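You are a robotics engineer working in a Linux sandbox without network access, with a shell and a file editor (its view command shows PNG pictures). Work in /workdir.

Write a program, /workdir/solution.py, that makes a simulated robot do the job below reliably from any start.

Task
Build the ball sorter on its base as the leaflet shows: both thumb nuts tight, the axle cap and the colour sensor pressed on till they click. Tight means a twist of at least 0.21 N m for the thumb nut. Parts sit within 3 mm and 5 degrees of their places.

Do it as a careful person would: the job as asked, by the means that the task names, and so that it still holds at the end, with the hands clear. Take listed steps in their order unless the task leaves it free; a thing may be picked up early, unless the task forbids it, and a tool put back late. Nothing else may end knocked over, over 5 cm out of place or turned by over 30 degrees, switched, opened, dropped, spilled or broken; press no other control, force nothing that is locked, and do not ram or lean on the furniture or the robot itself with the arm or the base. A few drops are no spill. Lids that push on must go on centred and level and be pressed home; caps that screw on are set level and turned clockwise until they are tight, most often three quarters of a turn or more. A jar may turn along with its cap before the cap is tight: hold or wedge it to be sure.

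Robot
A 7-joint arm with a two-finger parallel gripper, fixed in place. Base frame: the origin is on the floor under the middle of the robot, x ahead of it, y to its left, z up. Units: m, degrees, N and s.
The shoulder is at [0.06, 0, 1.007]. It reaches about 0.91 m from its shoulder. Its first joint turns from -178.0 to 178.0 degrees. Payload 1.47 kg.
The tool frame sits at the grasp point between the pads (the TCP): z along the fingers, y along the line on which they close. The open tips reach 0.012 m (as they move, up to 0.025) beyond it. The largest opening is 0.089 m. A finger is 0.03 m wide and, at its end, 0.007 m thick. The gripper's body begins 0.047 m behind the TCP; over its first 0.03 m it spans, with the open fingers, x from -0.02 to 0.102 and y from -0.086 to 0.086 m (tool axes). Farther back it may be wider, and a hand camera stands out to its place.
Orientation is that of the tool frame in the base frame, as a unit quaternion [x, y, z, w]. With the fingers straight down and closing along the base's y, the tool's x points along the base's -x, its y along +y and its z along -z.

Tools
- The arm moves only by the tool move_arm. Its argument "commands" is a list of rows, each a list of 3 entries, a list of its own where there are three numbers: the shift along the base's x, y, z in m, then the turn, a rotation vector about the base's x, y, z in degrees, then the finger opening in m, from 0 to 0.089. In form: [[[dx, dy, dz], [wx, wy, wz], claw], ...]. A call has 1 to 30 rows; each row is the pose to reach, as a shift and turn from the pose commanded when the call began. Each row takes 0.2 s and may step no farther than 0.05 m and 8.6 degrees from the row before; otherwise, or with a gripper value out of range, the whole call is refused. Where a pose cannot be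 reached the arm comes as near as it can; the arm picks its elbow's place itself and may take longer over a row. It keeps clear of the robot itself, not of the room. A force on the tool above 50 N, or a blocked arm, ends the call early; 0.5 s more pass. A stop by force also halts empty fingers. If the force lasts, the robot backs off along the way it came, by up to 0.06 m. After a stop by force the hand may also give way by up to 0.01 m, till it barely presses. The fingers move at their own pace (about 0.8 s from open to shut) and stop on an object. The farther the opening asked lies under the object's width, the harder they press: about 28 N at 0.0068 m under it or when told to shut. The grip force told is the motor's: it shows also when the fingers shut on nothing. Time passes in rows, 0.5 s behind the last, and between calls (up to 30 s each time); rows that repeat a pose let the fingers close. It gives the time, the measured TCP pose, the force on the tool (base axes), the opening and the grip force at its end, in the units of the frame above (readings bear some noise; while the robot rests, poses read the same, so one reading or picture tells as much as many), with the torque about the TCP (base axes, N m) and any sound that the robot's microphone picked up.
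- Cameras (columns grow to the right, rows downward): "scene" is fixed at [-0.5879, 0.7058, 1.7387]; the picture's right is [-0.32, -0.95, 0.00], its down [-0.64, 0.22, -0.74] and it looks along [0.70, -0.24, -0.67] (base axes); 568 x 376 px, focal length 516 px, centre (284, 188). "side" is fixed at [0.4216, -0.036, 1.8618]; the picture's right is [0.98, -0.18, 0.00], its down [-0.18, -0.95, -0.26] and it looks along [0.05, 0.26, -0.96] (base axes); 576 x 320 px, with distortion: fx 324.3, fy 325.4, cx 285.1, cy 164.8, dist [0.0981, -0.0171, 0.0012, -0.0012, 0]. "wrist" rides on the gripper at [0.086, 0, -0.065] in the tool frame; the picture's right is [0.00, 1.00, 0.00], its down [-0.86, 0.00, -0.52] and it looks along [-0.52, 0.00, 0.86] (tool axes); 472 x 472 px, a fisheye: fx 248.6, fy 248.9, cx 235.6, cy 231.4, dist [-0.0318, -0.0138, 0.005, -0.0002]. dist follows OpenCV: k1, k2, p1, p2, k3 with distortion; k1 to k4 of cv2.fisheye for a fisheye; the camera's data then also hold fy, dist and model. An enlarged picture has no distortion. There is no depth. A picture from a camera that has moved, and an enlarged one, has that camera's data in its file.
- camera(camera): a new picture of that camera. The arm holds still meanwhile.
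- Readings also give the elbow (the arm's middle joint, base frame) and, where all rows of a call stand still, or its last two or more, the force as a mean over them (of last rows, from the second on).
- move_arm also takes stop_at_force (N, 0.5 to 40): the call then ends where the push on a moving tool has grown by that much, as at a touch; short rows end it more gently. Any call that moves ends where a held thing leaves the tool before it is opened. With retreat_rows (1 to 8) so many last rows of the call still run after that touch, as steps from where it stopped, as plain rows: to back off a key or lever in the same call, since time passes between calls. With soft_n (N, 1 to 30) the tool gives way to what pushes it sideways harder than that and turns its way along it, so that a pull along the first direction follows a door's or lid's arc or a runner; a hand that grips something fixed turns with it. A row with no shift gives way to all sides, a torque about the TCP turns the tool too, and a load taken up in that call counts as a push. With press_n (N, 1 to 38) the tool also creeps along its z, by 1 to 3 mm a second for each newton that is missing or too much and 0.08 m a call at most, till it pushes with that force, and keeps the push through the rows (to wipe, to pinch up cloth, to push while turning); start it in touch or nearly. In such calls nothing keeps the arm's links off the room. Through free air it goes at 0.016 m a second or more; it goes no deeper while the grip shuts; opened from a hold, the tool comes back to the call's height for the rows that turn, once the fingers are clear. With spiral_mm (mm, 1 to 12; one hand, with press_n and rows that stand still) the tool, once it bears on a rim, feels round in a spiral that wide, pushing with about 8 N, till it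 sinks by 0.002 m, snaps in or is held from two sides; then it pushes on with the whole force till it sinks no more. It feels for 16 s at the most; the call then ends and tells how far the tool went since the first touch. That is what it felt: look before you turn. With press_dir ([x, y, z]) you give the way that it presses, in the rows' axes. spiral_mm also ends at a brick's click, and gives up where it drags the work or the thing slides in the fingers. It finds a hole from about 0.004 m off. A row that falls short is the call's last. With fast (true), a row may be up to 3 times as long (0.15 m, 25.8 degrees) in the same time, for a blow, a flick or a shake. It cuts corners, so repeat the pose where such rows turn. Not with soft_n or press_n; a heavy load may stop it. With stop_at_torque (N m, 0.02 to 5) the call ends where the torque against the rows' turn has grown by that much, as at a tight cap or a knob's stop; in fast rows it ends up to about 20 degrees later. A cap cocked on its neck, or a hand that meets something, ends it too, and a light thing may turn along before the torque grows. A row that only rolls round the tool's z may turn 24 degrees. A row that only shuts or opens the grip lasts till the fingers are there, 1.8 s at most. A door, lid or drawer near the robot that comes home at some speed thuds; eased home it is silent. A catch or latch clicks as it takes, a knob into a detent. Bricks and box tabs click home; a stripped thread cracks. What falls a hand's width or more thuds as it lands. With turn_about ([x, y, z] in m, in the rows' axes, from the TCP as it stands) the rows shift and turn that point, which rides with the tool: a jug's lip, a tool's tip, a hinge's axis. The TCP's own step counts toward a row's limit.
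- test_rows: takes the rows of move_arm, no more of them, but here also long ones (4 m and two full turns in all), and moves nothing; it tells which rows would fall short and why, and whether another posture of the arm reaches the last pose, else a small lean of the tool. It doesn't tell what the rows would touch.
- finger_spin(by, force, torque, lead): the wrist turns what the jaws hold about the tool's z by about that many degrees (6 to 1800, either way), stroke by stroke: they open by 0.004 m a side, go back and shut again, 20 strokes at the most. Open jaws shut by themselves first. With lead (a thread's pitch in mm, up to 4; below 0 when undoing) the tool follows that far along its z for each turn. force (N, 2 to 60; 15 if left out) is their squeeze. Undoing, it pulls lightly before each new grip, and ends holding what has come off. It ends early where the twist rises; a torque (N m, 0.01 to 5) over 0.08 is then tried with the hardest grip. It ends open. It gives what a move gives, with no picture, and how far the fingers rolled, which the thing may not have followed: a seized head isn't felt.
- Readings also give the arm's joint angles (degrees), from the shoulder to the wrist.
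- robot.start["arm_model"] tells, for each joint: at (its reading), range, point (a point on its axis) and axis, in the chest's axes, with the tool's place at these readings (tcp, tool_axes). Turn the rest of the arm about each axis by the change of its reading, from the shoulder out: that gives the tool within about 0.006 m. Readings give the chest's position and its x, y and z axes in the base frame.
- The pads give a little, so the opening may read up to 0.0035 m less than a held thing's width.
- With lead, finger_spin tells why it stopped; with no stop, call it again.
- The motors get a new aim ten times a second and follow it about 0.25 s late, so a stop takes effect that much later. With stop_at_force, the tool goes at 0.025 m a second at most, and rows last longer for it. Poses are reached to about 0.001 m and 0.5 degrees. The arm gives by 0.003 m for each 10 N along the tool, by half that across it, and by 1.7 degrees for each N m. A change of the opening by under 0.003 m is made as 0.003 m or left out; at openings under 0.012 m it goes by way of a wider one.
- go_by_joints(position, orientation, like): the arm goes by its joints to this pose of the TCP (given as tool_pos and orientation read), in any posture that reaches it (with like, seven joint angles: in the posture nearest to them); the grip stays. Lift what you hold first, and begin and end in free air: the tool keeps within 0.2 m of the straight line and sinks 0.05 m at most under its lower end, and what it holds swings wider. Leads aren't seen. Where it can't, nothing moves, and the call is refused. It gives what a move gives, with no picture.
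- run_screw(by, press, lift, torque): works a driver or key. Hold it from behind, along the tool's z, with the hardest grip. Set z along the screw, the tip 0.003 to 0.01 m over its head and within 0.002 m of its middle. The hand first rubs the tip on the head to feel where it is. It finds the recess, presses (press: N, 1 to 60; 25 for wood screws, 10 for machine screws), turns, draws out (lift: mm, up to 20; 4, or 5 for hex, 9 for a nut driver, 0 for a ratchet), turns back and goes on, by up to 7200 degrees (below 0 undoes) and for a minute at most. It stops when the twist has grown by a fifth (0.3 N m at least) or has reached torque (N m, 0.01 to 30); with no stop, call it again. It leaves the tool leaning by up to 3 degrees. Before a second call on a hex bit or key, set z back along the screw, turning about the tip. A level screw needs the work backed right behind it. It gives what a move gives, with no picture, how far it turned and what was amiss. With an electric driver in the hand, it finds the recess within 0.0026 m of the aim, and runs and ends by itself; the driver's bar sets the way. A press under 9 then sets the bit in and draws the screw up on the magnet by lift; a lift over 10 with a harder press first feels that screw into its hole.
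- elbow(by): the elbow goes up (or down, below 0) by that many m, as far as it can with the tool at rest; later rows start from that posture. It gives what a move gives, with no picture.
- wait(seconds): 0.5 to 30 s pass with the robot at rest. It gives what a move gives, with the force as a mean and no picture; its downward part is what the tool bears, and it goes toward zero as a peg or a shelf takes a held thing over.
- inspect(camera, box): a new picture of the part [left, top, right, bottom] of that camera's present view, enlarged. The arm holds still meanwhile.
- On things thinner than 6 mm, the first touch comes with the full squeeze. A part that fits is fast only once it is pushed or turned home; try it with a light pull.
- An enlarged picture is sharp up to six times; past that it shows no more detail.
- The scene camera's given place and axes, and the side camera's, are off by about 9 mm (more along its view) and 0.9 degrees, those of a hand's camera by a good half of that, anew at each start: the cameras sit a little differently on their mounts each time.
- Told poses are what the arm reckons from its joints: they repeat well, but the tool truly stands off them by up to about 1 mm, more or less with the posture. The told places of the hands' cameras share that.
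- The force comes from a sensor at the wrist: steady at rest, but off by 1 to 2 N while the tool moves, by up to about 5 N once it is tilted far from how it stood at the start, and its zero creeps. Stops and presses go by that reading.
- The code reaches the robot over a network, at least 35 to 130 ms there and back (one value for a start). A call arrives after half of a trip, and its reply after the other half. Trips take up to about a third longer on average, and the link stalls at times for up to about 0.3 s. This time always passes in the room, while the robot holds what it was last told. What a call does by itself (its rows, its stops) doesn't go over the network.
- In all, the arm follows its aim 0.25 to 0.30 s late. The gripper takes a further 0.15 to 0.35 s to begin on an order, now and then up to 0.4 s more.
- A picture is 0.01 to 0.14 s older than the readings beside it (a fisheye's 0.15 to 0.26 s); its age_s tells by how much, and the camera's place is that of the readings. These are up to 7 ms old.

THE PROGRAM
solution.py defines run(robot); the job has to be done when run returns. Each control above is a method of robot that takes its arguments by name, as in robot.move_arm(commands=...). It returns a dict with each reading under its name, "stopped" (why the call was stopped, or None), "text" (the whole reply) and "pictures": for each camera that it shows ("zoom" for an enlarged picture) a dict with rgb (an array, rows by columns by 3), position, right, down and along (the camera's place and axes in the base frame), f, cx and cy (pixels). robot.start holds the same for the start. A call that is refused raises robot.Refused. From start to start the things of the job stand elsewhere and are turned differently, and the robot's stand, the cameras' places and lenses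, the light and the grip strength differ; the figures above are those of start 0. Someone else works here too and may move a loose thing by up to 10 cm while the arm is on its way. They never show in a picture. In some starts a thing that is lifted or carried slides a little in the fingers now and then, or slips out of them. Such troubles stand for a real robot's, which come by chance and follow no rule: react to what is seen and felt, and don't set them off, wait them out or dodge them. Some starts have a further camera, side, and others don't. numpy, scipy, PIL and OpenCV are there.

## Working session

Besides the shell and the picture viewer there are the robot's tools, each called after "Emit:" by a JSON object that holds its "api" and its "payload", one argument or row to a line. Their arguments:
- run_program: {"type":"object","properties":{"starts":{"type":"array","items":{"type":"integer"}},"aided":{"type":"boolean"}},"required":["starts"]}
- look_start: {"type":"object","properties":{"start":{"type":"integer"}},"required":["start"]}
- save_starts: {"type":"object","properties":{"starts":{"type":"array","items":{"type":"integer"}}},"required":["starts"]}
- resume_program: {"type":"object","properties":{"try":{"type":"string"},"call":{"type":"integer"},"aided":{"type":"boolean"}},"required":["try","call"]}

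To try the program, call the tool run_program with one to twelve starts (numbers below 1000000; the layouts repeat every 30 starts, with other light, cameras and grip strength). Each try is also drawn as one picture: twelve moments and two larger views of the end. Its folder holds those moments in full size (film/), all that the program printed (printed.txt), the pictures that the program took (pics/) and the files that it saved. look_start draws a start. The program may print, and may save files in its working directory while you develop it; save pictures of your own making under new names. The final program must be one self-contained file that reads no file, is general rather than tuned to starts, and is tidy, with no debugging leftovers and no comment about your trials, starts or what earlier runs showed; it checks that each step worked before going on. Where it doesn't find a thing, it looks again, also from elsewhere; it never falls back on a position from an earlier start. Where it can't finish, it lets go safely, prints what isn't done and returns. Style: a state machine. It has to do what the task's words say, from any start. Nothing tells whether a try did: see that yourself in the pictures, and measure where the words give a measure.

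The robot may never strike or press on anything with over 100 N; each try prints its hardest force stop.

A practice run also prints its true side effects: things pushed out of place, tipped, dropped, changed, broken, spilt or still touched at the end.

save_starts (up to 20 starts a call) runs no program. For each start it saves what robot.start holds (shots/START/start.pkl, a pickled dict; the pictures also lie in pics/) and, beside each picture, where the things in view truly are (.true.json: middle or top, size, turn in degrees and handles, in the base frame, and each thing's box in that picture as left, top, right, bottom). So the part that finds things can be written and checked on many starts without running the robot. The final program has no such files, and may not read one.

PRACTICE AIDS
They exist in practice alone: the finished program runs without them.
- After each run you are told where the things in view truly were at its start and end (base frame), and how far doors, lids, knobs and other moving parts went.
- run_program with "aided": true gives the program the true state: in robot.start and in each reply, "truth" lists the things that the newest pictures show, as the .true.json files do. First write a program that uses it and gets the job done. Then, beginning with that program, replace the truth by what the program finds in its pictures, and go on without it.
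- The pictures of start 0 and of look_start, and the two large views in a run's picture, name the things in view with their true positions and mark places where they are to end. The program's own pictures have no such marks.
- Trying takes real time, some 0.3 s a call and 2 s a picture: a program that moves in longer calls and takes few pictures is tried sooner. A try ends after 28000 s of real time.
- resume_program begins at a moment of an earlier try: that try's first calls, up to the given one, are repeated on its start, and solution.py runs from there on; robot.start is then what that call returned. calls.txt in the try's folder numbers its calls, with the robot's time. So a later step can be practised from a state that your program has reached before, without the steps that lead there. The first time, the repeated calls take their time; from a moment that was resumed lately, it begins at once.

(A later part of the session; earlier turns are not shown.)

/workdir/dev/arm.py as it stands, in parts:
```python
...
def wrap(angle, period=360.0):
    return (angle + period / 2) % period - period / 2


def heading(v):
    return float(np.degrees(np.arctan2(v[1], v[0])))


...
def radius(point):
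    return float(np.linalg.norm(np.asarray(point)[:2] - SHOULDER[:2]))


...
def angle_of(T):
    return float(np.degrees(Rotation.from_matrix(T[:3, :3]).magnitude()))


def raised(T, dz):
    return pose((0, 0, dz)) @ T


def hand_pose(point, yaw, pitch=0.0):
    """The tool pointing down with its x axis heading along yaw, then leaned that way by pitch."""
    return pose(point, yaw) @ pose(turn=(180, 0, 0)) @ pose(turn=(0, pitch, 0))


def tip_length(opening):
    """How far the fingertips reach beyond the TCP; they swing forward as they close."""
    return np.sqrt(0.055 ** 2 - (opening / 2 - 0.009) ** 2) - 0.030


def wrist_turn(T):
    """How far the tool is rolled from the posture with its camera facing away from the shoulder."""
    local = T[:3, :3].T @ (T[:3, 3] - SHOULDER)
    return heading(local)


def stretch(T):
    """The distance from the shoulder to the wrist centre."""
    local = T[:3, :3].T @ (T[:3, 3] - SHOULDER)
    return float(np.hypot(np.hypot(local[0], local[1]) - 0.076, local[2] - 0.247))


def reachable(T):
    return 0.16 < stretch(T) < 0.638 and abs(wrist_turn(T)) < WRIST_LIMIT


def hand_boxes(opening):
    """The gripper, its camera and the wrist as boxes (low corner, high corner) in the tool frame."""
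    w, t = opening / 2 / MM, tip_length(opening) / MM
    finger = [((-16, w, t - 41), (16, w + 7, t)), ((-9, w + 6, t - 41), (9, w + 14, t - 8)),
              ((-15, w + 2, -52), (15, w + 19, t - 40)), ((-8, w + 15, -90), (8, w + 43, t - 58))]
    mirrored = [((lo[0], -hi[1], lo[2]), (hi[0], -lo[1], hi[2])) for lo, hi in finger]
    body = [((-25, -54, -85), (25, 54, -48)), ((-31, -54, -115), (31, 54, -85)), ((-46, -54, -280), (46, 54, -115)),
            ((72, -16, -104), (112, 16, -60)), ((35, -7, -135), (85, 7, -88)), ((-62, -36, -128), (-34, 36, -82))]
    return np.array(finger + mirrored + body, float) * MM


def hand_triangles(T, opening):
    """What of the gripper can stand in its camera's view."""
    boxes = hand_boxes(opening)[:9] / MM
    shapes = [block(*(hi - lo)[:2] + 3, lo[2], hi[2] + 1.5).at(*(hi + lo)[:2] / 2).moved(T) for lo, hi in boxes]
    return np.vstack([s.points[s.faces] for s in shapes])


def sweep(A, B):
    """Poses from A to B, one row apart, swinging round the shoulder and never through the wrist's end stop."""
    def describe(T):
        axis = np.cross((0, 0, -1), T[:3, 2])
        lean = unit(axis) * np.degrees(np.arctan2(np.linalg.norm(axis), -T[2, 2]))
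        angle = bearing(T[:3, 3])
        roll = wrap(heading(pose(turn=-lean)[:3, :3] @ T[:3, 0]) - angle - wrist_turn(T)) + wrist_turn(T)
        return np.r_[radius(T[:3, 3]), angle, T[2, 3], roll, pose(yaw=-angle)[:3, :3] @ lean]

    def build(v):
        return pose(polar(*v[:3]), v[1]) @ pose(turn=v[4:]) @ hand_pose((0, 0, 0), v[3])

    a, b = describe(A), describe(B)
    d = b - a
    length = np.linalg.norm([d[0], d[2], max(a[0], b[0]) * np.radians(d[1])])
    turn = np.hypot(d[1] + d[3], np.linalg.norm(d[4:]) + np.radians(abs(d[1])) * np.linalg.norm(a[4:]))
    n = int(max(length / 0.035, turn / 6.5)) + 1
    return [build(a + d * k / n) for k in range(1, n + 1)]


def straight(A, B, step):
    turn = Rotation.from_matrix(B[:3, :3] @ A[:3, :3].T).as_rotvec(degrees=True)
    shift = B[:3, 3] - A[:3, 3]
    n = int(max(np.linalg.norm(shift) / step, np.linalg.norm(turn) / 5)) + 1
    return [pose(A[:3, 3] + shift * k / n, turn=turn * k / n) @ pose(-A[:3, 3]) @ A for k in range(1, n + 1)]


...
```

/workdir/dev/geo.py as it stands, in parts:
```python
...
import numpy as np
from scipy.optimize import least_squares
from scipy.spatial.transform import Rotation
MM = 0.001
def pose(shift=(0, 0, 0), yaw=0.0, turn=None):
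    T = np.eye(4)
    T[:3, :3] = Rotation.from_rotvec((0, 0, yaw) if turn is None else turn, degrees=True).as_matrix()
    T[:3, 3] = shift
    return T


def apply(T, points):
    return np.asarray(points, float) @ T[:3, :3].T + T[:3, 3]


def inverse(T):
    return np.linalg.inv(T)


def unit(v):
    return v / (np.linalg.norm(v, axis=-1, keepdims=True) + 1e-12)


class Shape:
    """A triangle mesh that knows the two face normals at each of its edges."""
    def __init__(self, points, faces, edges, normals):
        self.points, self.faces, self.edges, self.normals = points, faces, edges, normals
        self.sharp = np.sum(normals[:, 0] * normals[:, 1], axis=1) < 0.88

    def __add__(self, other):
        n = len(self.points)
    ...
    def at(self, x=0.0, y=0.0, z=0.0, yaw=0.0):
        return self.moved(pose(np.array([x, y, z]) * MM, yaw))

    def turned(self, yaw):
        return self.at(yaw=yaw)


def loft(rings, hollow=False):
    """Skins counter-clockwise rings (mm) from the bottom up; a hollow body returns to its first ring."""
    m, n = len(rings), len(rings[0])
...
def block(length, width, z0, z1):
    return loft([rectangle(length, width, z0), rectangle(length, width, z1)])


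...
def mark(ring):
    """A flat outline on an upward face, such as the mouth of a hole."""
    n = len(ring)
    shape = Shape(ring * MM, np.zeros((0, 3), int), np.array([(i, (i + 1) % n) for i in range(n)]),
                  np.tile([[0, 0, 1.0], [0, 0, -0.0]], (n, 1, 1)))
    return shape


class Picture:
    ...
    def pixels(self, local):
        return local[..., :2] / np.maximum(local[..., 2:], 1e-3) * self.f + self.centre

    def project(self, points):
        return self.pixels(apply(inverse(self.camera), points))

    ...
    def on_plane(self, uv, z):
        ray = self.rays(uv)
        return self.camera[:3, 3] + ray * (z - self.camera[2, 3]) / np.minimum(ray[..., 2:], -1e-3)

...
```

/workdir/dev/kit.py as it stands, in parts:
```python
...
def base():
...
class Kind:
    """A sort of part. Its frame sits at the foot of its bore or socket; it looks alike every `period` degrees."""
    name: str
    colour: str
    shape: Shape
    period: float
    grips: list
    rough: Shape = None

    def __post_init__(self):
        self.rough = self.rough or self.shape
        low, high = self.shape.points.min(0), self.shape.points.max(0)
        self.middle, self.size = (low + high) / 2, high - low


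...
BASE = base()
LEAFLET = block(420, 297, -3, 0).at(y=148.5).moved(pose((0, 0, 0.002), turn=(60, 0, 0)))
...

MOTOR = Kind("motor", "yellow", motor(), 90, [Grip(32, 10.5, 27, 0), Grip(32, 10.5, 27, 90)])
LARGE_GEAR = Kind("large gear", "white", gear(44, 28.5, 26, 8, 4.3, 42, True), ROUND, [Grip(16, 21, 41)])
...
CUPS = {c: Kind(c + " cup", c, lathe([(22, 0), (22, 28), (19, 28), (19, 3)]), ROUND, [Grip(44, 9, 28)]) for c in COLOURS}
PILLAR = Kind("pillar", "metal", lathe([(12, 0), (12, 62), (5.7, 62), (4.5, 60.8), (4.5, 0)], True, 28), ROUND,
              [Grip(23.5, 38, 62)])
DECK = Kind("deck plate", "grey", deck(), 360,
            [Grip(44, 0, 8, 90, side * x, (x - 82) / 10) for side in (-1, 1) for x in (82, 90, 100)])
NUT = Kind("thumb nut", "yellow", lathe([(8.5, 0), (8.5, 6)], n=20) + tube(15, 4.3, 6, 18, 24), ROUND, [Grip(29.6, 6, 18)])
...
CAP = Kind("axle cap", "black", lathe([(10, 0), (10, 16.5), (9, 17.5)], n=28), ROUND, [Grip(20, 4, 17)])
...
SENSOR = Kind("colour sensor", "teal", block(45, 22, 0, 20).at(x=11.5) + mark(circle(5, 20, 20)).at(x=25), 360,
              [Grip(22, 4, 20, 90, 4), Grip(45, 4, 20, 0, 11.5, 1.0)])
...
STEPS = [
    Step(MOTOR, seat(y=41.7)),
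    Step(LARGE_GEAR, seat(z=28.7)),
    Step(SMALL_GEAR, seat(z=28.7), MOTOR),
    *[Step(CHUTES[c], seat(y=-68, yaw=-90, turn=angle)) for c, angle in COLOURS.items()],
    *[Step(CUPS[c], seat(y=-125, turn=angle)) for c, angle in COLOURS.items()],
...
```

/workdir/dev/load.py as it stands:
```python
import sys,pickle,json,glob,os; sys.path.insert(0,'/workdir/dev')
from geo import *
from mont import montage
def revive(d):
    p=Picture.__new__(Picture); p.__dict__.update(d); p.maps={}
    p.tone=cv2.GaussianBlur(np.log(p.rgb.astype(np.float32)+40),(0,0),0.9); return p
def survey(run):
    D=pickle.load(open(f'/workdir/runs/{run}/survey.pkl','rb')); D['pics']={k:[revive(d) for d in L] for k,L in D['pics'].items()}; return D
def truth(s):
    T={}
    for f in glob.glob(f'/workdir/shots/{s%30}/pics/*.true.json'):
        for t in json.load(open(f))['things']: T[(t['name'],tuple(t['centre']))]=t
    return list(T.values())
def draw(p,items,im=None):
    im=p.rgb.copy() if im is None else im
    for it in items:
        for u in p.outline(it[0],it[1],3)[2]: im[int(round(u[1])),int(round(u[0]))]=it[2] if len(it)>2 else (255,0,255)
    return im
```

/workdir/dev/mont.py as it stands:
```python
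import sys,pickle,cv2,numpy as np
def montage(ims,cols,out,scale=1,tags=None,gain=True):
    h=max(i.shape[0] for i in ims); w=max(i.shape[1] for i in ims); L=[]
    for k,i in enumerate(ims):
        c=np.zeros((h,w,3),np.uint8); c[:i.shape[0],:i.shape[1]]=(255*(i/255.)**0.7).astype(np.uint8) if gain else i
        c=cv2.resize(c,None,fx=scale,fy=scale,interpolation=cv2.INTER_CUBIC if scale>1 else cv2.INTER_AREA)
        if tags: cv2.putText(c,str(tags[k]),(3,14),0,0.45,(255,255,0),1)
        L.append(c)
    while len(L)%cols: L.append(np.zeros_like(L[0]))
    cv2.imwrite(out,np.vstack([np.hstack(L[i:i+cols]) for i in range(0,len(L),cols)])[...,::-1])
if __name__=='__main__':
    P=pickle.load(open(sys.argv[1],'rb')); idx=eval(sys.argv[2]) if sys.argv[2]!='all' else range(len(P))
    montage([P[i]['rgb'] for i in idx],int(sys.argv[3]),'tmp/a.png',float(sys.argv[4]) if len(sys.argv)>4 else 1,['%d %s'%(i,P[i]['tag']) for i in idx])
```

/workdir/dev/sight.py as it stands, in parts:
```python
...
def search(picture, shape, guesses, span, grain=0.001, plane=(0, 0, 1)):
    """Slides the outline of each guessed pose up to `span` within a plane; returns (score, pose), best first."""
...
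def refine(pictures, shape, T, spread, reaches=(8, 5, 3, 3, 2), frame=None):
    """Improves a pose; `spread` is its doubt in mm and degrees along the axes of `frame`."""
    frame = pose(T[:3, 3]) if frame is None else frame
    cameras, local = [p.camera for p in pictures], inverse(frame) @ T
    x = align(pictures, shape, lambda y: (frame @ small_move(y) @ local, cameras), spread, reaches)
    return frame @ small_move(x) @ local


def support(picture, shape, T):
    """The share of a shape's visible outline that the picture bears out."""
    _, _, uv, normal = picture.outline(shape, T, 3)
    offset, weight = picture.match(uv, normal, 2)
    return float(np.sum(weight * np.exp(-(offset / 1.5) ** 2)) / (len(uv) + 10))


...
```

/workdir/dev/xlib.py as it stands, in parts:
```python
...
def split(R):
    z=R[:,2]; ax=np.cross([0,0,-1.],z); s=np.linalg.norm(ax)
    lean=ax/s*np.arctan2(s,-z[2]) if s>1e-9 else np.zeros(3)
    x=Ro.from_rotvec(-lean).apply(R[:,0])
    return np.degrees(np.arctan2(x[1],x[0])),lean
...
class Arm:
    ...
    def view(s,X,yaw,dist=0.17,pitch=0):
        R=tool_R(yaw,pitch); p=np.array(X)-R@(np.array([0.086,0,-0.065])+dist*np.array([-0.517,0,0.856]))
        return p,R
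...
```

View /workdir/tmp/a.png

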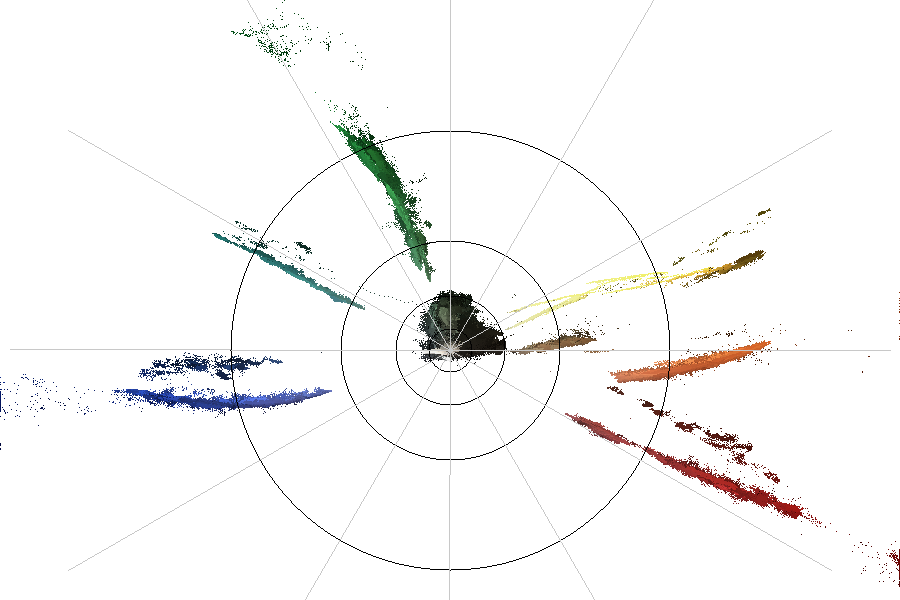

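```bash
cd /workdir; cat > dev/find.py <<'E'
from sight import *
from kit import *

HUES = {"yellow": (9, 60), "orange": (-13, 9), "red": (-60, -13), "green": (80, 135), "teal": (135, 168), "blue": (168, 240)}
FOUND = 0.25


def tint(rgb):
    """Warmth, greenness and brightness; the first two hardly change with light and shade."""
    red, green, blue = np.moveaxis(np.log(rgb + np.float32(8)), -1, 0)
    return np.stack([red - blue, green - (red + blue) / 2, (red + green + blue) / 3], axis=-1)


class Palette:
    """Sorts pixels by colour, with the bare base as grey and the table round it as the background."""

    def __init__(self, pictures, base):
        grid = np.mgrid[-0.2:0.2:0.004, -0.2:0.12:0.004].reshape(2, -1).T
        beyond = np.max(np.abs(grid - (0, -0.042)) - (0.128, 0.112), axis=1)
        colours, places = [], []
        for p in pictures:
            uv = p.project(apply(base, np.c_[grid, np.where(beyond < 0, 0, -0.01)])).round().astype(int)
            inside = ((uv >= 0) & (uv < p.size)).all(1)
            colours.append(p.rgb[uv[inside, 1], uv[inside, 0]])
            places.append(beyond[inside])
        colours, places = np.vstack(colours), np.concatenate(places)
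        self.grey = np.median(tint(colours[(places < -0.008) & (colours.max(1) < 235)]), axis=0)
        self.table = np.median(tint(colours[places > 0.012]), axis=0)

    def masks(self, picture):
        if "colours" not in picture.maps:
            shade = tint(cv2.GaussianBlur(picture.rgb.astype(np.float32), (0, 0), 1.0))
            warm, green = np.moveaxis(shade[..., :2] - self.grey[:2], -1, 0)
            vivid, hue = np.hypot(warm, green) > 0.3, wrap(np.degrees(np.arctan2(green, warm)) - 90) + 90
            table = np.linalg.norm(shade[..., :2] - self.table[:2], axis=-1) < 0.085
            light = shade[..., 2] - (np.median(shade[table, 2]) if table.any() else self.table[2])
            masks = {name: vivid & (hue >= low) & (hue < high) for name, (low, high) in HUES.items()}
            plain = ~vivid & ~table
            masks.update(table=table, grey=plain, white=plain & (light > 0), yellow=masks["yellow"],
                         black=(plain & (light < 0.25)) | (~vivid & (light < -0.8)), mixed=plain | masks["yellow"])
            picture.maps["colours"] = masks
        return picture.maps["colours"]


def silhouette(picture, triangles):
    mask = np.zeros(picture.rgb.shape[:2], np.uint8)
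    local = apply(inverse(picture.camera), triangles)
    front = np.sum(np.cross(local[:, 1] - local[:, 0], local[:, 2] - local[:, 0]) * local[:, 0], axis=1) < 0
    for corners in picture.pixels(local[front & (local[..., 2].min(1) > 0.005)]).clip(-9000, 9000):
        cv2.fillConvexPoly(mask, (corners * 16).astype(np.int32), 1, shift=4)
    return mask.view(bool)


def grown(mask, pixels):
    side = 2 * max(int(round(pixels)), 1) + 1
    return cv2.dilate(mask.view(np.uint8), np.ones((side, side), np.uint8)).view(bool)


def pixel_size(picture, point):
    return max(apply(inverse(picture.camera), point)[2], 0.03) / picture.f


def screened(picture):
    """The pixels taken up by the hand and by other known things that stand in the way."""
    if picture.maps.get("blockers") is not picture.blockers:
        picture.maps.update(blockers=picture.blockers, screened=silhouette(picture, np.vstack(picture.blockers)))
    return picture.maps["screened"]


def rate(picture, palette, kind, T, scenery):
    """How well a picture bears out a part at T (0 to 1); None where too little of it is in view."""
    uv = picture.project(apply(T, kind.shape.points))
    if np.mean(((uv > 2) & (uv < picture.size - 3)).all(1)) < (0.5 if kind is DECK else 0.9):
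        return None
    triangles = kind.shape.triangles(T)
    upward = unit(np.cross(triangles[:, 1] - triangles[:, 0], triangles[:, 2] - triangles[:, 0]))[:, 2] > 0.3
    body, top = silhouette(picture, triangles), silhouette(picture, triangles[upward])
    if not top.any() or screened(picture)[body].mean() > 0.25:
        return None
    pixel = pixel_size(picture, T[:3, 3])
    mask = palette.masks(picture)[kind.colour]
    around = grown(body, 0.006 / pixel) & ~grown(body, 0.002 / pixel) & ~screened(picture) & ~scenery
    fill, spill = mask[top & ~screened(picture)].mean(), mask[around].sum() / (around.sum() + 1)
    return support(picture, kind.shape, T) * fill * (1 - spill) ** 2


def blobs(picture, mask, kind, z):
    """Spots where a patch of about the part's size stands out in the mask."""
    pixel = pixel_size(picture, picture.on_plane(picture.size / 2, z))
    half = np.sqrt(kind.size[0] * kind.size[1]) / 2 / pixel
    shrink = max(half / 4, 1.0)
    small = cv2.resize(mask.astype(np.float32), None, fx=1 / shrink, fy=1 / shrink, interpolation=cv2.INTER_AREA)
    inner, outer = (cv2.GaussianBlur(small, (0, 0), k * half / shrink, borderType=cv2.BORDER_CONSTANT) for k in (0.7, 1.6))
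    response = inner - outer
    peaks = np.argwhere((response > 0.2) & (response >= cv2.dilate(response, np.ones((7, 7)))))
    return [picture.on_plane((peak[::-1] + 0.5) * shrink - 0.5, z) for peak in peaks]


def fit_near(picture, kind, point, rest):
    """The best fits of a part that lies in the resting pose `rest` with its middle near the point."""
    length = kind.size.max()
    period = kind.period if rest[2, 2] ** 2 > 0.99 else 360
    guesses = []
    for yaw in np.arange(0, period or 1, np.clip(0.55 / length, 4, 15)):
        T = pose(yaw=yaw) @ rest
        guesses.append(pose(np.r_[(point - apply(T, kind.middle))[:2], 0]) @ T)
    found = search(picture, kind.shape, guesses, 0.01 + 0.25 * length, 0.0007 + length / 130)
    doubt = (4, 4, 6, 4, 4, 4) if kind is DECK else (3, 3, 0, 0, 0, 6 if period else 0)
    return [refine([picture], kind.shape, T, doubt, (4, 3, 2), pose(apply(T, kind.middle)))
            for score, T in found[:3] if score > max(0.25, 0.85 * found[0][0])]
E
python3 - <<'E'
s=open('/workdir/dev/geo.py').read()
s=s.replace('''    def turned(self, yaw):
        return self.at(yaw=yaw)
''','''    def turned(self, yaw):
        return self.at(yaw=yaw)

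    def triangles(self, T):
        return apply(T, self.points)[self.faces]
''')
open('/workdir/dev/geo.py','w').write(s)
s=open('/workdir/dev/kit.py').read()
s=s.replace('Kind("motor", "yellow"','Kind("motor", "mixed"').replace('Kind("pillar", "metal"','Kind("pillar", "grey"')
s=s.replace('    rough: Shape = None\n','').replace('        self.rough = self.rough or self.shape\n','')
open('/workdir/dev/kit.py','w').write(s)
E
cat > tmp/f3.py <<'E'
import sys,time; sys.path.insert(0,'dev')
from load import *
from find import *
kinds=list(dict.fromkeys(s.kind for s in STEPS)); need={k:sum(s.kind is k for s in STEPS) for k in kinds}
for run in sys.argv[1:]:
    D=survey(run); B=D['base']; pal=Palette(D['pics']['cal'],B); P=D['pics']['survey']; t=time.time()
    fp=D['pics']['find'][0]; f=search(fp,LEAFLET,[B@pose((x,.22,-.01),y) for y in range(-10,11,2) for x in (-.1,0,.1)],.07,.002); L=refine(P+[fp],LEAFLET,f[0][1],(10,10,0,0,0,2))
    print(run,'leaflet',(inverse(B)@L)[:2,3].round(3),round(heading((inverse(B)@L)[:,0]),1),[round(float(x[0]),2) for x in f[:4]])
    sc=[grown(silhouette(p,np.vstack([BASE.triangles(B),LEAFLET.triangles(L)])),2) for p in P]
    H=[]; n=0
    for p,s in zip(P,sc):
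        for k in kinds:
            z=.747 if k is DECK else .74
            for pt in blobs(p,pal.masks(p)[k.colour]&~s&~grown(screened(p),3),k,z+k.size[2]*.7):
                n+=1
                for T in fit_near(p,k,pt,pose((0,0,z))):
                    r=rate(p,pal,k,T,s)
                    if r and r>.12: H.append((k,T,r))
    t1=time.time()-t; G=[]
    for k,T,r in H:
        rs=[x for x in (rate(p,pal,k,T,s) for p,s in zip(P,sc)) if x is not None]; G.append((np.mean(rs),k,T,rs))
    G.sort(key=lambda g:-g[0]); A=[]; rej=[]
    for g in G:
        c=apply(g[2],g[1].middle); near=[a for a in A if np.linalg.norm((apply(a[2],a[1].middle)-c)[:2])<(a[1].size[1]+g[1].size[1])*.4]
        if not near and sum(a[1] is g[1] for a in A)<need[g[1]]: A.append(g)
        elif not near or near[0][1] is not g[1] or (g[1].period==360 and angle_of(inverse(near[0][2])@g[2])>20): rej.append('%s %.2f/%s'%(g[1].name,g[0],near[0][1].name+' %.2f'%near[0][0] if near else '-'))
    tr=truth(int(run.split('start')[1])); o=[]
    for a in A:
        c=apply(a[2],a[1].middle); m=min(tr,key=lambda t:np.linalg.norm(t['centre']-c)); d=np.linalg.norm(m['centre']-c)*1000
        o.append('%s %.2f'%(a[1].name,a[0])+(' !%.0f'%d if d>3.5 and a[1] not in(NUT,CAP,SENSOR) else '')+(' y%.0f'%wrap(heading(a[2][:,0])-m['yaw']) if a[1].period==360 and a[1] is not SENSOR else ''))
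    print(' ',len(A),'seeds',n,'t %.1f %.1f'%(t1,time.time()-t),', '.join(o[-9:]),'|',[x for x in o[:-9] if '!' in x or ' y' in x]); print('  REJ',rej[:5])
E
(python3 tmp/f3.py 014_start10 014_start13 014_start17 013_start7 > tmp/o1 2>&1 & python3 tmp/f3.py 014_start22 014_start26 014_start28 013_start18 > tmp/o2 2>&1; wait); cat tmp/o1 tmp/o2
```

```text
014_start10 leaflet [-0.078  0.223] -4.0 [0.75, 0.67, 0.65, 0.54]
  20 seeds 570 t 14.4 15.3 motor 0.52, thumb nut 0.49, sensor bracket 0.48 y2, large gear 0.47, small gear 0.46, thumb nut 0.44, pillar 0.44, pillar 0.39, axle cap 0.39 | ['green chute 0.65 y0', 'deck plate 0.62 y0', 'red chute 0.59 y0', 'feed tube 0.56 y-0', 'blue chute 0.55 y1']
  REJ ['red chute 0.54/red chute 0.59', 'colour sensor 0.53/colour sensor 0.61', 'colour sensor 0.52/colour sensor 0.61', 'green chute 0.51/green chute 0.65', 'blue chute 0.33/blue chute 0.55']
014_start13 leaflet [0.005 0.217] 0.1 [0.76, 0.73, 0.73, 0.67]
  20 seeds 570 t 14.7 15.7 pillar 0.56, blue chute 0.56 y0, large gear 0.55, pillar 0.55, thumb nut 0.53, sensor bracket 0.51 y-2, small gear 0.49, motor 0.47, axle cap 0.40 | ['green chute 0.69 y-0', 'red chute 0.66 y-0', 'deck plate 0.65 y-1', 'feed tube 0.60 y-0']
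  REJ ['colour sensor 0.51/colour sensor 0.59', 'colour sensor 0.50/colour sensor 0.59', 'green chute 0.49/green chute 0.69', 'red chute 0.46/red chute 0.66', 'pillar 0.44/small gear 0.49']
014_start17 leaflet [-0.009  0.196] -0.6 [0.76, 0.7, 0.67, 0.59]
  20 seeds 557 t 14.0 14.8 colour sensor 0.52, hopper 0.51 !4, feed tube 0.51 y-0, deck plate 0.46 !4 y-0, small gear 0.44, motor 0.44, axle cap 0.42, pillar 0.40 !4, large gear 0.37 | ['blue chute 0.68 y-0', 'red chute 0.57 y0', 'green chute 0.56 y-0', 'sensor bracket 0.54 y-1']
  REJ ['blue chute 0.58/blue chute 0.68', 'red chute 0.52/red chute 0.57', 'colour sensor 0.38/colour sensor 0.52', 'green chute 0.36/green chute 0.56', 'sensor bracket 0.34/motor 0.44']
013_start7 leaflet [-0.027  0.216] 0.7 [0.69, 0.65, 0.64, 0.61]
  20 seeds 807 t 19.4 20.2 pillar 0.50, thumb nut 0.50, feed tube 0.48 y-1, sensor bracket 0.48 y-1, thumb nut 0.47, small gear 0.45, large gear 0.42, motor 0.41, axle cap 0.39 | ['green chute 0.67 y0', 'deck plate 0.63 y0', 'blue chute 0.57 y-0', 'red chute 0.54 y-173']
  REJ ['green chute 0.43/green chute 0.67', 'red chute 0.42/red chute 0.54', 'red chute 0.41/red chute 0.54', 'blue chute 0.35/blue chute 0.57', 'blue chute 0.33/blue chute 0.57']
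014_start22 leaflet [-0.003  0.211] 1.7 [0.67, 0.62, 0.57, 0.51]
  20 seeds 549 t 13.7 14.5 green chute 0.50 y0, thumb nut 0.50, small gear 0.48, pillar 0.47, sensor bracket 0.47 y-2, large gear 0.41, axle cap 0.39, motor 0.38, pillar 0.34 | ['red cup 0.71 !4', 'blue chute 0.66 y-0', 'feed tube 0.54 y-0', 'red chute 0.52 y2', 'deck plate 0.52 !4 y-0']
  REJ ['colour sensor 0.49/colour sensor 0.55', 'blue chute 0.35/blue chute 0.66', 'green chute 0.32/green chute 0.50', 'green chute 0.32/green chute 0.50', 'red chute 0.32/red chute 0.52']
014_start26 leaflet [0.027 0.197] 0.5 [0.69, 0.64, 0.58, 0.56]
  20 seeds 538 t 13.9 14.8 thumb nut 0.54, sensor bracket 0.53 y-1, pillar 0.51 !22, thumb nut 0.51, pillar 0.46, large gear 0.45, axle cap 0.43, motor 0.40, small gear 0.08 !24 | ['red chute 0.74 y-0', 'green chute 0.70 y-0', 'blue chute 0.61 y-178', 'deck plate 0.59 !4 y-0', 'feed tube 0.57 y1']
  REJ ['red chute 0.59/red chute 0.74', 'blue chute 0.56/blue chute 0.61', 'blue chute 0.55/blue chute 0.61', 'red chute 0.49/red chute 0.74', 'small gear 0.44/pillar 0.51']
014_start28 leaflet [0.011 0.223] -4.4 [0.71, 0.64, 0.61, 0.56]
  20 seeds 527 t 13.3 14.4 thumb nut 0.49, large gear 0.47, thumb nut 0.46, motor 0.43, axle cap 0.43, feed tube 0.41 y-1, pillar 0.41, small gear 0.38, pillar 0.28 | ['blue chute 0.79 y0', 'green chute 0.67 y-0', 'red chute 0.63 y-0', 'deck plate 0.60 y0', 'sensor bracket 0.50 y1']
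  REJ ['blue chute 0.63/blue chute 0.79', 'green chute 0.60/green chute 0.67', 'green chute 0.59/green chute 0.67', 'red chute 0.35/red chute 0.63', 'sensor bracket 0.29/motor 0.43']
013_start18 leaflet [0.024 0.224] 2.0 [0.65, 0.63, 0.59, 0.59]
  20 seeds 798 t 19.2 20.6 feed tube 0.53 y-0, pillar 0.52, colour sensor 0.52, large gear 0.52, pillar 0.51, thumb nut 0.51, motor 0.48, small gear 0.44, axle cap 0.41 | ['blue chute 0.70 y0', 'green chute 0.68 y-0', 'deck plate 0.64 y0', 'red chute 0.62 y-0', 'sensor bracket 0.54 y-0']
  REJ ['green chute 0.45/green chute 0.68', 'colour sensor 0.45/colour sensor 0.52', 'red chute 0.43/red chute 0.62', 'blue chute 0.43/blue chute 0.70', 'colour sensor 0.43/colour sensor 0.52']
```

```bash
cd /workdir; python3 - <<'E'
s=open('/workdir/dev/geo.py').read()
s=s.replace('''        return apply(T, self.points)[self.faces]
''','''        return apply(T, self.points)[self.faces]

    def cloud(self, spacing=0.002):
        """Points all over the surface."""
        if spacing not in self.clouds:
            patches = []
            for corners in self.points[self.faces]:
                lengths = np.linalg.norm(np.roll(corners, 1, 0) - np.roll(corners, 2, 0), axis=1)
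                a, b, c = np.roll(corners, -lengths.argmin(), 0)
                s, t = (np.linspace(0, 1, int(n / spacing) + 2) for n in (lengths.max(), lengths.min()))
                patches.append((a + s[:, None, None] * (b - a + t[:, None] * (c - b))).reshape(-1, 3))
            points = np.vstack(patches)
            cells = np.round(points / spacing * 2).astype(np.int64) @ (1, 1 << 20, 1 << 40)
            self.clouds[spacing] = points[np.unique(cells, return_index=True)[1]]
        return self.clouds[spacing]
''').replace('''axis=1) < 0.88
''','''axis=1) < 0.88
        self.clouds = {}
''').replace('import least_squares','import least_squares, linear_sum_assignment')
s=s.replace('''    shape = Shape(ring * MM, np.zeros((0, 3), int), np.array([(i, (i + 1) % n) for i in range(n)]),
                  np.tile([[0, 0, 1.0], [0, 0, -0.0]], (n, 1, 1)))
    return shape
''','''    return Shape(ring * MM, np.zeros((0, 3), int), np.array([(i, (i + 1) % n) for i in range(n)]),
                 np.tile([[0, 0, 1.0], [0, 0, 0]], (n, 1, 1)))
''')
open('/workdir/dev/geo.py','w').write(s)

s=open('/workdir/dev/find.py').read()
s=s.replace('def blobs(picture, mask, kind, z):','def blobs(picture, mask, table, kind, z):').replace('stands out in the mask."""','stands out in the mask, with bare table near."""')
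a=s.index('    small = cv2.resize(mask'); b=s.index('    return [picture.on_plane((peak')
s=s[:a]+'''    small = cv2.resize(np.dstack([mask, table]).astype(np.float32), None, fx=1 / shrink, fy=1 / shrink,
                       interpolation=cv2.INTER_AREA)
    inner, outer = (cv2.GaussianBlur(small, (0, 0), k * half / shrink, borderType=cv2.BORDER_CONSTANT) for k in (0.7, 1.6))
    response = (inner - outer)[..., 0]
    peaks = np.argwhere((response > 0.2) & (response >= cv2.dilate(response, np.ones((7, 7)))) & (outer[..., 1] > 0.15))
'''+s[b:]
s=s.replace(', yellow=masks["yellow"],\n',',\n')
open('/workdir/dev/find.py','w').write(s)

s=open('/workdir/dev/arm.py').read()
a=s.index('def hand_triangles'); b=s.index('def sweep')
s=s[:a]+'''def box_shape(low, high):
    return block(*(high - low)[:2], low[2], high[2]).at(*(high + low)[:2] / 2)


def hand_triangles(T, opening):
    """What of the gripper can stand in its camera's view."""
    return np.vstack([box_shape(low - (1.5, 1.5, 0), high + 1.5).triangles(T) for low, high in hand_boxes(opening)[:9]])


@cache
def hand_cloud(opening):
    boxes = hand_boxes(opening)
    return np.vstack([box_shape(*box).cloud(0.003) for box in boxes[:8]]
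                     + [box_shape(low - 3, high + 3).cloud(0.008) for low, high in boxes[8:]])


'''+s[b:]
s=s.replace('body, float) * MM','body, float)').replace('(low corner, high corner) in the tool frame','(low corner, high corner; mm) in the tool frame')
s=s.replace('from geo import *\n','from functools import cache\nfrom geo import *\n')
s=s.replace('def sweep(A, B):','def sweep(A, B, pull_in=0.0):')
s=s.replace('''    length = np.linalg.norm([d[0], d[2], max''','''    length = np.linalg.norm([abs(d[0]) + np.pi * pull_in, d[2], max''')
s=s.replace('''    return [build(a + d * k / n) for k in range(1, n + 1)]''','''    return [build(a + d * t - np.eye(7)[0] * pull_in * np.sin(np.pi * t)) for t in np.arange(1, n + 1) / n]''')
open('/workdir/dev/arm.py','w').write(s)
E
cat > dev/room.py <<'E'
from find import *

STAND_HEIGHT = 0.014


class Relief:
    """The height of everything on the table, on a grid of 1 mm; each thing counts as `margin` wider than it is."""
    SIZE = 1700

    def __init__(self, centre, floor, clouds):
        self.origin = centre[:2] - self.SIZE / 2 * MM
        self.heights = {0: np.full(self.SIZE ** 2, floor, np.float32)}
        for cloud in clouds:
            np.maximum.at(self.heights[0], self.cells(cloud), cloud[:, 2].astype(np.float32))

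    def cells(self, points):
        return ((points[:, :2] - self.origin) / MM).astype(int).clip(0, self.SIZE - 1) @ (self.SIZE, 1)

    def gap(self, points, margin):
        """How far the points could sink before any of them comes within `margin` mm of the side of a thing, or on top."""
        if margin not in self.heights:
            reach = cv2.getStructuringElement(cv2.MORPH_ELLIPSE if margin > 1 else cv2.MORPH_RECT, (2 * margin + 1,) * 2)
            self.heights[margin] = cv2.dilate(self.heights[0].reshape(self.SIZE, -1), reach).ravel()
        return float(np.min(points[:, 2] - self.heights[margin][self.cells(points)]))


@dataclass(eq=False)
class Sighting:
    kind: Kind
    pose: np.ndarray
    score: float = 0.0

    @property
    def middle(self):
        return apply(self.pose, self.kind.middle)

    def overlaps(self, other):
        return np.linalg.norm((self.middle - other.middle)[:2]) < 0.35 * (self.kind.size[:2].min() + other.kind.size[:2].min())


class Room:
    """What is known of the table: the base with the parts fitted so far, the leaflet and the loose parts.

    A spot is a place where something lies; it lists the parts that this may be, the likeliest first.
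    """

    def __init__(self, base, palette):
        self.base, self.palette = base, palette
        self.table = base[2, 3] - 0.010
        self.leaflet = None
        self.fitted = {}
        self.spots = []
        self.stand = np.zeros((0, 3))

    def wanted(self):
        return [step.kind for step in STEPS if step not in self.fitted]

    def carrier(self, step):
        """The shape and pose of what the step's part sits on."""
        for other, T in self.fitted.items():
            if other.kind is step.carrier:
                return other.kind.shape, T
        return BASE, self.base

    def place(self, step):
        return self.carrier(step)[1] @ step.place

    def fixtures(self):
        leaflet = [] if self.leaflet is None else [(LEAFLET, self.leaflet)]
        return [(BASE, self.base)] + leaflet + [(step.kind.shape, T) for step, T in self.fitted.items()]

    def relief(self, without=None):
        things = self.fixtures() + [(s.kind.shape, s.pose) for spot in self.spots if without not in spot
                                    for s in spot if s.score > 0.8 * spot[0].score]
        return Relief(self.base[:3, 3], self.table, [apply(T, shape.cloud()) for shape, T in things] + [self.stand])

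    def scenery(self, picture):
        return grown(silhouette(picture, np.vstack([shape.triangles(T) for shape, T in self.fixtures()])), 2)

    def observe(self, pictures):
        """Brings the spots that the pictures show up to date."""
        scenery = [self.scenery(p) for p in pictures]

        def rated(kind, T):
            scores = [rate(p, self.palette, kind, T, known) for p, known in zip(pictures, scenery)]
            views = [p for p, score in zip(pictures, scores) if score is not None]
            if len(views) > 1:
                T = refit(views, kind, T)
                scores = [rate(p, self.palette, kind, T, known) for p, known in zip(pictures, scenery)]
            scores = [score for score in scores if score is not None]
            return Sighting(kind, T, np.mean(scores) if scores else None)

        kinds, unseen, sightings = dict.fromkeys(self.wanted()), [], []
        for spot in self.spots:
            again = [rated(s.kind, s.pose) for s in spot]
            if again[0].score is None:
                unseen.append(spot)
            else:
                sightings += again
        for picture, known in zip(pictures, scenery):
            masks, free = self.palette.masks(picture), ~known & ~grown(screened(picture), 3)
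            for kind in kinds:
                for rest in self.rests(kind):
                    for point in blobs(picture, masks[kind.colour] & free, masks["table"], kind, rest[2, 3] + 0.7 * kind.size[2]):
                        sightings += [rated(kind, T) for T in fit_near(picture, kind, point, rest)
                                      if (rate(picture, self.palette, kind, T, known) or 0) > FOUND / 2]
        fresh = []
        for s in sorted((s for s in sightings if (s.score or 0) > FOUND * 0.7), key=lambda s: -s.score):
            spot = next((spot for spot in fresh if spot[0].overlaps(s)), None)
            if spot is None:
                fresh.append([s])
            elif all(other.kind is not s.kind for other in spot) and s.score > 0.6 * spot[0].score:
                spot.append(s)
        self.spots = fresh + [spot for spot in unseen if not any(spot[0].overlaps(new[0]) for new in fresh)]

    def rests(self, kind):
        return [pose((0, 0, self.table + (STAND_HEIGHT / 2 if kind is DECK else 0)))]

    def loose(self):
        """The sightings that best account for all parts not yet fitted."""
        kinds = self.wanted()
        table = [[next((s for s in spot if s.kind is kind and s.score > FOUND), None) for spot in self.spots] for kind in kinds]
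        scores = np.array([[s.score if s else 0 for s in row] for row in table]).reshape(len(kinds), -1)
        return [table[i][j] for i, j in zip(*linear_sum_assignment(-scores)) if table[i][j]]

    def forget(self, sighting):
        self.spots = [spot for spot in self.spots if sighting not in spot]

    def trace_stand(self, pictures):
        """Notes the wooden bars that the deck plate lies on."""
        parts = [s.kind.shape.triangles(s.pose) for spot in self.spots for s in spot]
        for picture in pictures:
            known = self.scenery(picture) | grown(silhouette(picture, np.vstack(parts + picture.blockers)), 4)
            wood = cv2.erode((self.palette.masks(picture)["orange"] & ~known).view(np.uint8), np.ones((3, 3), np.uint8))
            self.stand = np.vstack([self.stand, picture.on_plane(np.argwhere(wood)[:, ::-1], self.table + STAND_HEIGHT)])
E
python3 - <<'E'
s=open('/workdir/dev/find.py').read()
a=s.index('    doubt = (4, 4, 6')
s=s[:a]+'''    return [refit([picture], kind, T) for score, T in found[:3] if score > max(0.25, 0.85 * found[0][0])]


def refit(pictures, kind, T, reaches=(4, 3, 2)):
    """Improves the pose of a loose part; only the deck plate can lie aslant."""
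    doubt = (4, 4, 6, 4, 4, 4) if kind is DECK else (3, 3, 0, 0, 0, 6 if kind.period or T[2, 2] ** 2 < 0.99 else 0)
    return refine(pictures, kind.shape, T, doubt, reaches, pose(apply(T, kind.middle)))
'''
open('/workdir/dev/find.py','w').write(s)
E
cat > dev/plan.py <<'E'
from room import *

PICK_PLAY, RELEASE_PLAY = 0.010, 0.007
TIP_GAP = 0.001


@dataclass
class Grasp:
    """`tool` is the pose to close the fingers in, `held` the part's pose in the tool frame after that."""
    tool: np.ndarray
    held: np.ndarray
    width: float
    cost: float


def hand_cost(T, opening, tight, others):
    """What speaks against lowering the open hand to T; None if it can't be done."""
    if not (reachable(T) and reachable(raised(T, 0.04))):
        return None
    hand = apply(T, hand_cloud(round(opening, 3)))
    if tight.gap(hand, 1) < TIP_GAP * 0.9:
        return None
    crowding = sum(cost for margin, cost in ((3, 3.0), (6, 1.0), (12, 0.3)) if others.gap(hand, margin) < 0)
    return crowding + (wrist_turn(T) / 150) ** 2 + max(stretch(T) - 0.61, 0) * 30


def placings(kind, place, held, width, relief):
    """The poses that the part may take at its place, as (cost, pose), best first."""
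    options = []
    for yaw in np.arange(0, 360, kind.period or 15):
        goal = place @ pose(yaw=yaw)
        cost = hand_cost(goal @ inverse(held), width + RELEASE_PLAY, relief, relief)
        if cost is not None:
            options.append((cost, goal))
    return sorted(options, key=lambda option: option[0])


def grip_pose(grip, yaw, pitch, lift):
    """The tool's pose in the part's frame, with the pads' lowest corner `lift` mm above the foot of the grip."""
    lean = np.sin(np.radians(pitch))
    tips = apply(pose((grip.x, 0, 0), yaw), (12 * lean, 0, grip.low + lift + 15 * abs(lean))) * MM
    return hand_pose(tips, yaw, pitch) @ pose((0, 0, -tip_length(grip.width * MM)))


def grasps(part, place, tight, others):
    """The ways to take a part so that it can also go to its place (if given), best first."""
    kind, options, place_costs = part.kind, [], {}
    for number, grip in enumerate(kind.grips):
        width = grip.width * MM
        yaws = range(0, 360, 15) if grip.across is None else (grip.across - 90, grip.across + 90)
        rolls = (0,) if grip.across is None or kind is DECK else (0, -5, 5, -10, 10, -15, 15)
        for yaw, pitch, roll in product(yaws, (0, 8, -8, 16, -16, 24, -24, 32, 40), rolls):
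            for lift in range(0, int((grip.high - grip.low) / 2) + 1, 2):
                local = grip_pose(grip, yaw, pitch, lift)
                tips = pose((0, 0, tip_length(width) - 0.008))
                tool = part.pose @ local @ tips @ pose(turn=(roll, 0, 0)) @ inverse(tips)
                cost = hand_cost(tool, width + PICK_PLAY, tight, others)
                if cost is None:
                    continue
                key = (number, yaw if kind.period else 0, pitch, lift)
                if place is not None and key not in place_costs:
                    ends = placings(kind, place, inverse(local), width, others)
                    place_costs[key] = ends[0][0] if ends else None
                if place_costs.get(key, 0) is not None:
                    cost += place_costs.get(key, 0) + grip.cost + abs(pitch) / 8 + abs(roll) / 2 + lift / 4
                    options.append(Grasp(tool, inverse(local), width, cost))
                    break
    return sorted(options, key=lambda grasp: grasp.cost)


def route(A, B, cloud, relief):
    """A low path from straight above A to straight above B that keeps the cloud (tool frame) clear of everything."""
    options = []
    for pull_in in (0, 0.05, 0.1, 0.16, 0.24):
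        path = [A] + sweep(A, B, pull_in)
        heights = np.array([T[2, 3] for T in path])
        needed = heights.copy()
        for k in range(len(path) - 1):
            for T in [path[k]] + straight(path[k], path[k + 1], 0.012):
                low = T[2, 3] + 0.012 - relief.gap(apply(T, cloud), 12)
                needed[k:k + 2] = np.maximum(needed[k:k + 2], low)
        k = np.arange(len(path))
        heights = np.max(needed - 0.02 * np.maximum(np.abs(k - k[:, None]) - 1, 0), axis=1)
        path = [raised(T, z - T[2, 3]) for T, z in zip(path, heights)]
        strain = max(max(stretch(T) - 0.635, 0.17 - radius(apply(T, (0, 0, -0.247))), 0) for T in path)
        options.append((heights.max() + 0.6 * pull_in + 20 * strain, path))
        if not strain and heights.max() < max(A[2, 3], B[2, 3]) + 0.1:
            break
    return min(options, key=lambda option: option[0])[1]
E
sed -i 's/^from room import \*$/from itertools import product\nfrom room import */' dev/plan.py
cat > tmp/p1.py <<'E'
import sys,time; sys.path.insert(0,'dev')
from load import *
from plan import *
for run in sys.argv[1:]:
    D=survey(run); B=D['base']; room=Room(B,Palette(D['pics']['cal'],B)); P=D['pics']['survey']; t=time.time()
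    fp=D['pics']['find'][0]; f=search(fp,LEAFLET,[B@pose((x,.22,-.01),y) for y in range(-10,11,2) for x in (-.1,0,.1)],.07,.002); room.leaflet=refine(P+[fp],LEAFLET,f[0][1],(10,10,0,0,0,2))
    room.observe(P); room.trace_stand(P); L=room.loose(); tr=truth(int(run.split('start')[1]))
    print(run,len(L),len(room.spots),'t %.1f'%(time.time()-t),'min %.2f'%min(s.score for s in L),len(room.stand),[s.kind.name for s in L if s.kind not in(NUT,CAP,SENSOR) and min(np.linalg.norm(t['centre']-s.middle) for t in tr)>.004])
    o=[]; t=time.time()
    for st in STEPS:
        part=[s for s in room.loose() if s.kind is st.kind][0]; oth=room.relief(part)
        G=grasps(part,room.place(st),room.relief(),oth)
        if G:
            g=G[0]; goal=placings(st.kind,room.place(st),g.held,g.width,oth)[0][1]
            o.append('%s %.1f/%d'%(st.kind.name[:5],g.cost,np.degrees(np.arccos(min(1,-g.tool[2,2])))))
        else: o.append('%s NONE(%d)'%(st.kind.name,len(grasps(part,None,room.relief(),oth)))); goal=room.place(st)
        room.forget(part); room.fitted[st]=goal
    print('  ',', '.join(o),'t %.1f'%(time.time()-t))
E
(python3 tmp/p1.py 014_start10 014_start13 014_start17 013_start7 > tmp/o1 2>&1 & python3 tmp/p1.py 014_start22 014_start26 014_start28 013_start18 > tmp/o2 2>&1; wait); cat tmp/o1 tmp/o2
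```

```text
014_start10 20 20 t 15.7 min 0.38 2419 []
   motor 0.4/0, large 0.3/0, small 0.3/0, red c 2.7/0, green chute NONE(54), blue  2.8/0, red c 0.4/0, green 0.3/0, blue  0.9/0, pilla 5.0/31, pilla 2.3/15, deck  0.4/5, thumb 0.0/0, thumb 0.0/0, pocke 1.4/8, axle  0.3/0, senso 3.2/8, colou 0.9/0, feed  1.3/7, hoppe 2.6/15 t 15.6
014_start13 20 20 t 16.1 min 0.39 3877 []
   motor 0.3/0, large 0.3/0, small gear NONE(0), red c 2.9/0, green 1.9/8, blue  2.7/0, red c 0.4/0, green 0.3/0, blue  0.5/0, pilla 0.3/0, pilla 0.3/0, deck  0.5/0, thumb 0.0/0, thumb 0.0/0, pocke 0.3/0, axle  0.3/0, senso 1.4/0, colou 1.6/0, feed  0.5/0, hoppe 0.1/0 t 16.7
014_start17 20 20 t 14.6 min 0.40 8605 ['deck plate', 'hopper']
   motor 0.3/0, large 0.3/0, small 0.3/0, red c 3.9/15, green 11.0/18, blue  2.6/0, red c 0.4/0, green 0.3/0, blue  0.4/0, pilla 0.3/0, pilla 0.3/0, deck  3.9/18, thumb 0.0/0, thumb 2.1/15, pocke 0.4/0, axle  0.3/0, senso 4.1/0, colou 2.6/8, feed  1.4/8, hoppe 4.7/31 t 15.3
013_start7 20 20 t 15.1 min 0.39 5331 []
   motor 0.3/0, large 0.3/0, small 0.3/0, red c 2.7/0, green 3.4/15, blue  2.6/0, red c 0.4/0, green 0.3/0, blue  1.2/0, pilla 0.3/0, pilla 0.3/0, deck  4.5/26, thumb 0.0/0, thumb 0.0/0, pocke 0.3/0, axle  1.3/8, senso 2.2/0, colou 7.4/9, feed  2.2/8, hoppe 4.3/31 t 14.3
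014_start22 20 20 t 15.0 min 0.33 6654 ['deck plate']
   motor 0.3/0, large 0.3/0, small 0.3/0, red c 2.2/0, green 1.4/8, blue  2.7/0, red c 1.0/0, green 0.3/0, blue  0.4/0, pilla 1.8/8, pilla 0.3/0, deck  2.8/14, thumb 0.0/0, thumb 0.0/0, pocke 0.3/0, axle  0.3/0, senso 1.8/0, colou 1.6/8, feed  1.6/8, hoppe 2.7/15 t 16.4
014_start26 20 20 t 15.9 min 0.42 6471 []
   motor 0.4/0, large 0.3/0, small gear NONE(0), red c 2.9/0, green 1.5/8, blue  2.5/0, red c 0.3/0, green 0.3/0, blue  0.4/0, pilla 0.3/0, pilla 0.3/0, deck plate NONE(0), thumb 0.0/0, thumb 0.0/0, pocke 0.3/0, axle  0.3/0, senso 2.7/0, colou 1.2/0, feed  1.1/0, hoppe 0.0/0 t 15.4
014_start28 20 20 t 15.6 min 0.28 3088 []
   motor 0.3/0, large 0.3/0, small 0.3/0, red c 2.1/0, green 3.8/15, blue  2.7/0, red c 0.3/0, green 0.3/0, blue  0.5/0, pilla 0.3/0, pilla 0.3/0, deck  4.7/31, thumb 0.5/0, thumb 0.0/0, pocke 0.3/0, axle  0.3/0, senso 1.6/0, colou 0.4/0, feed  4.7/15, hoppe 0.2/0 t 15.6
013_start18 20 20 t 18.8 min 0.42 0 []
   motor 0.3/0, large 0.3/0, small 0.3/0, red c 2.1/0, green 1.3/8, blue  2.4/0, red c 0.3/0, green 1.5/8, blue  0.4/0, pilla 0.3/0, pilla 0.3/0, deck  0.4/0, thumb 0.1/0, thumb 0.0/0, pocke 0.3/0, axle  1.7/8, senso 1.6/0, colou 0.3/0, feed  0.4/0, hoppe 0.0/0 t 15.6
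```

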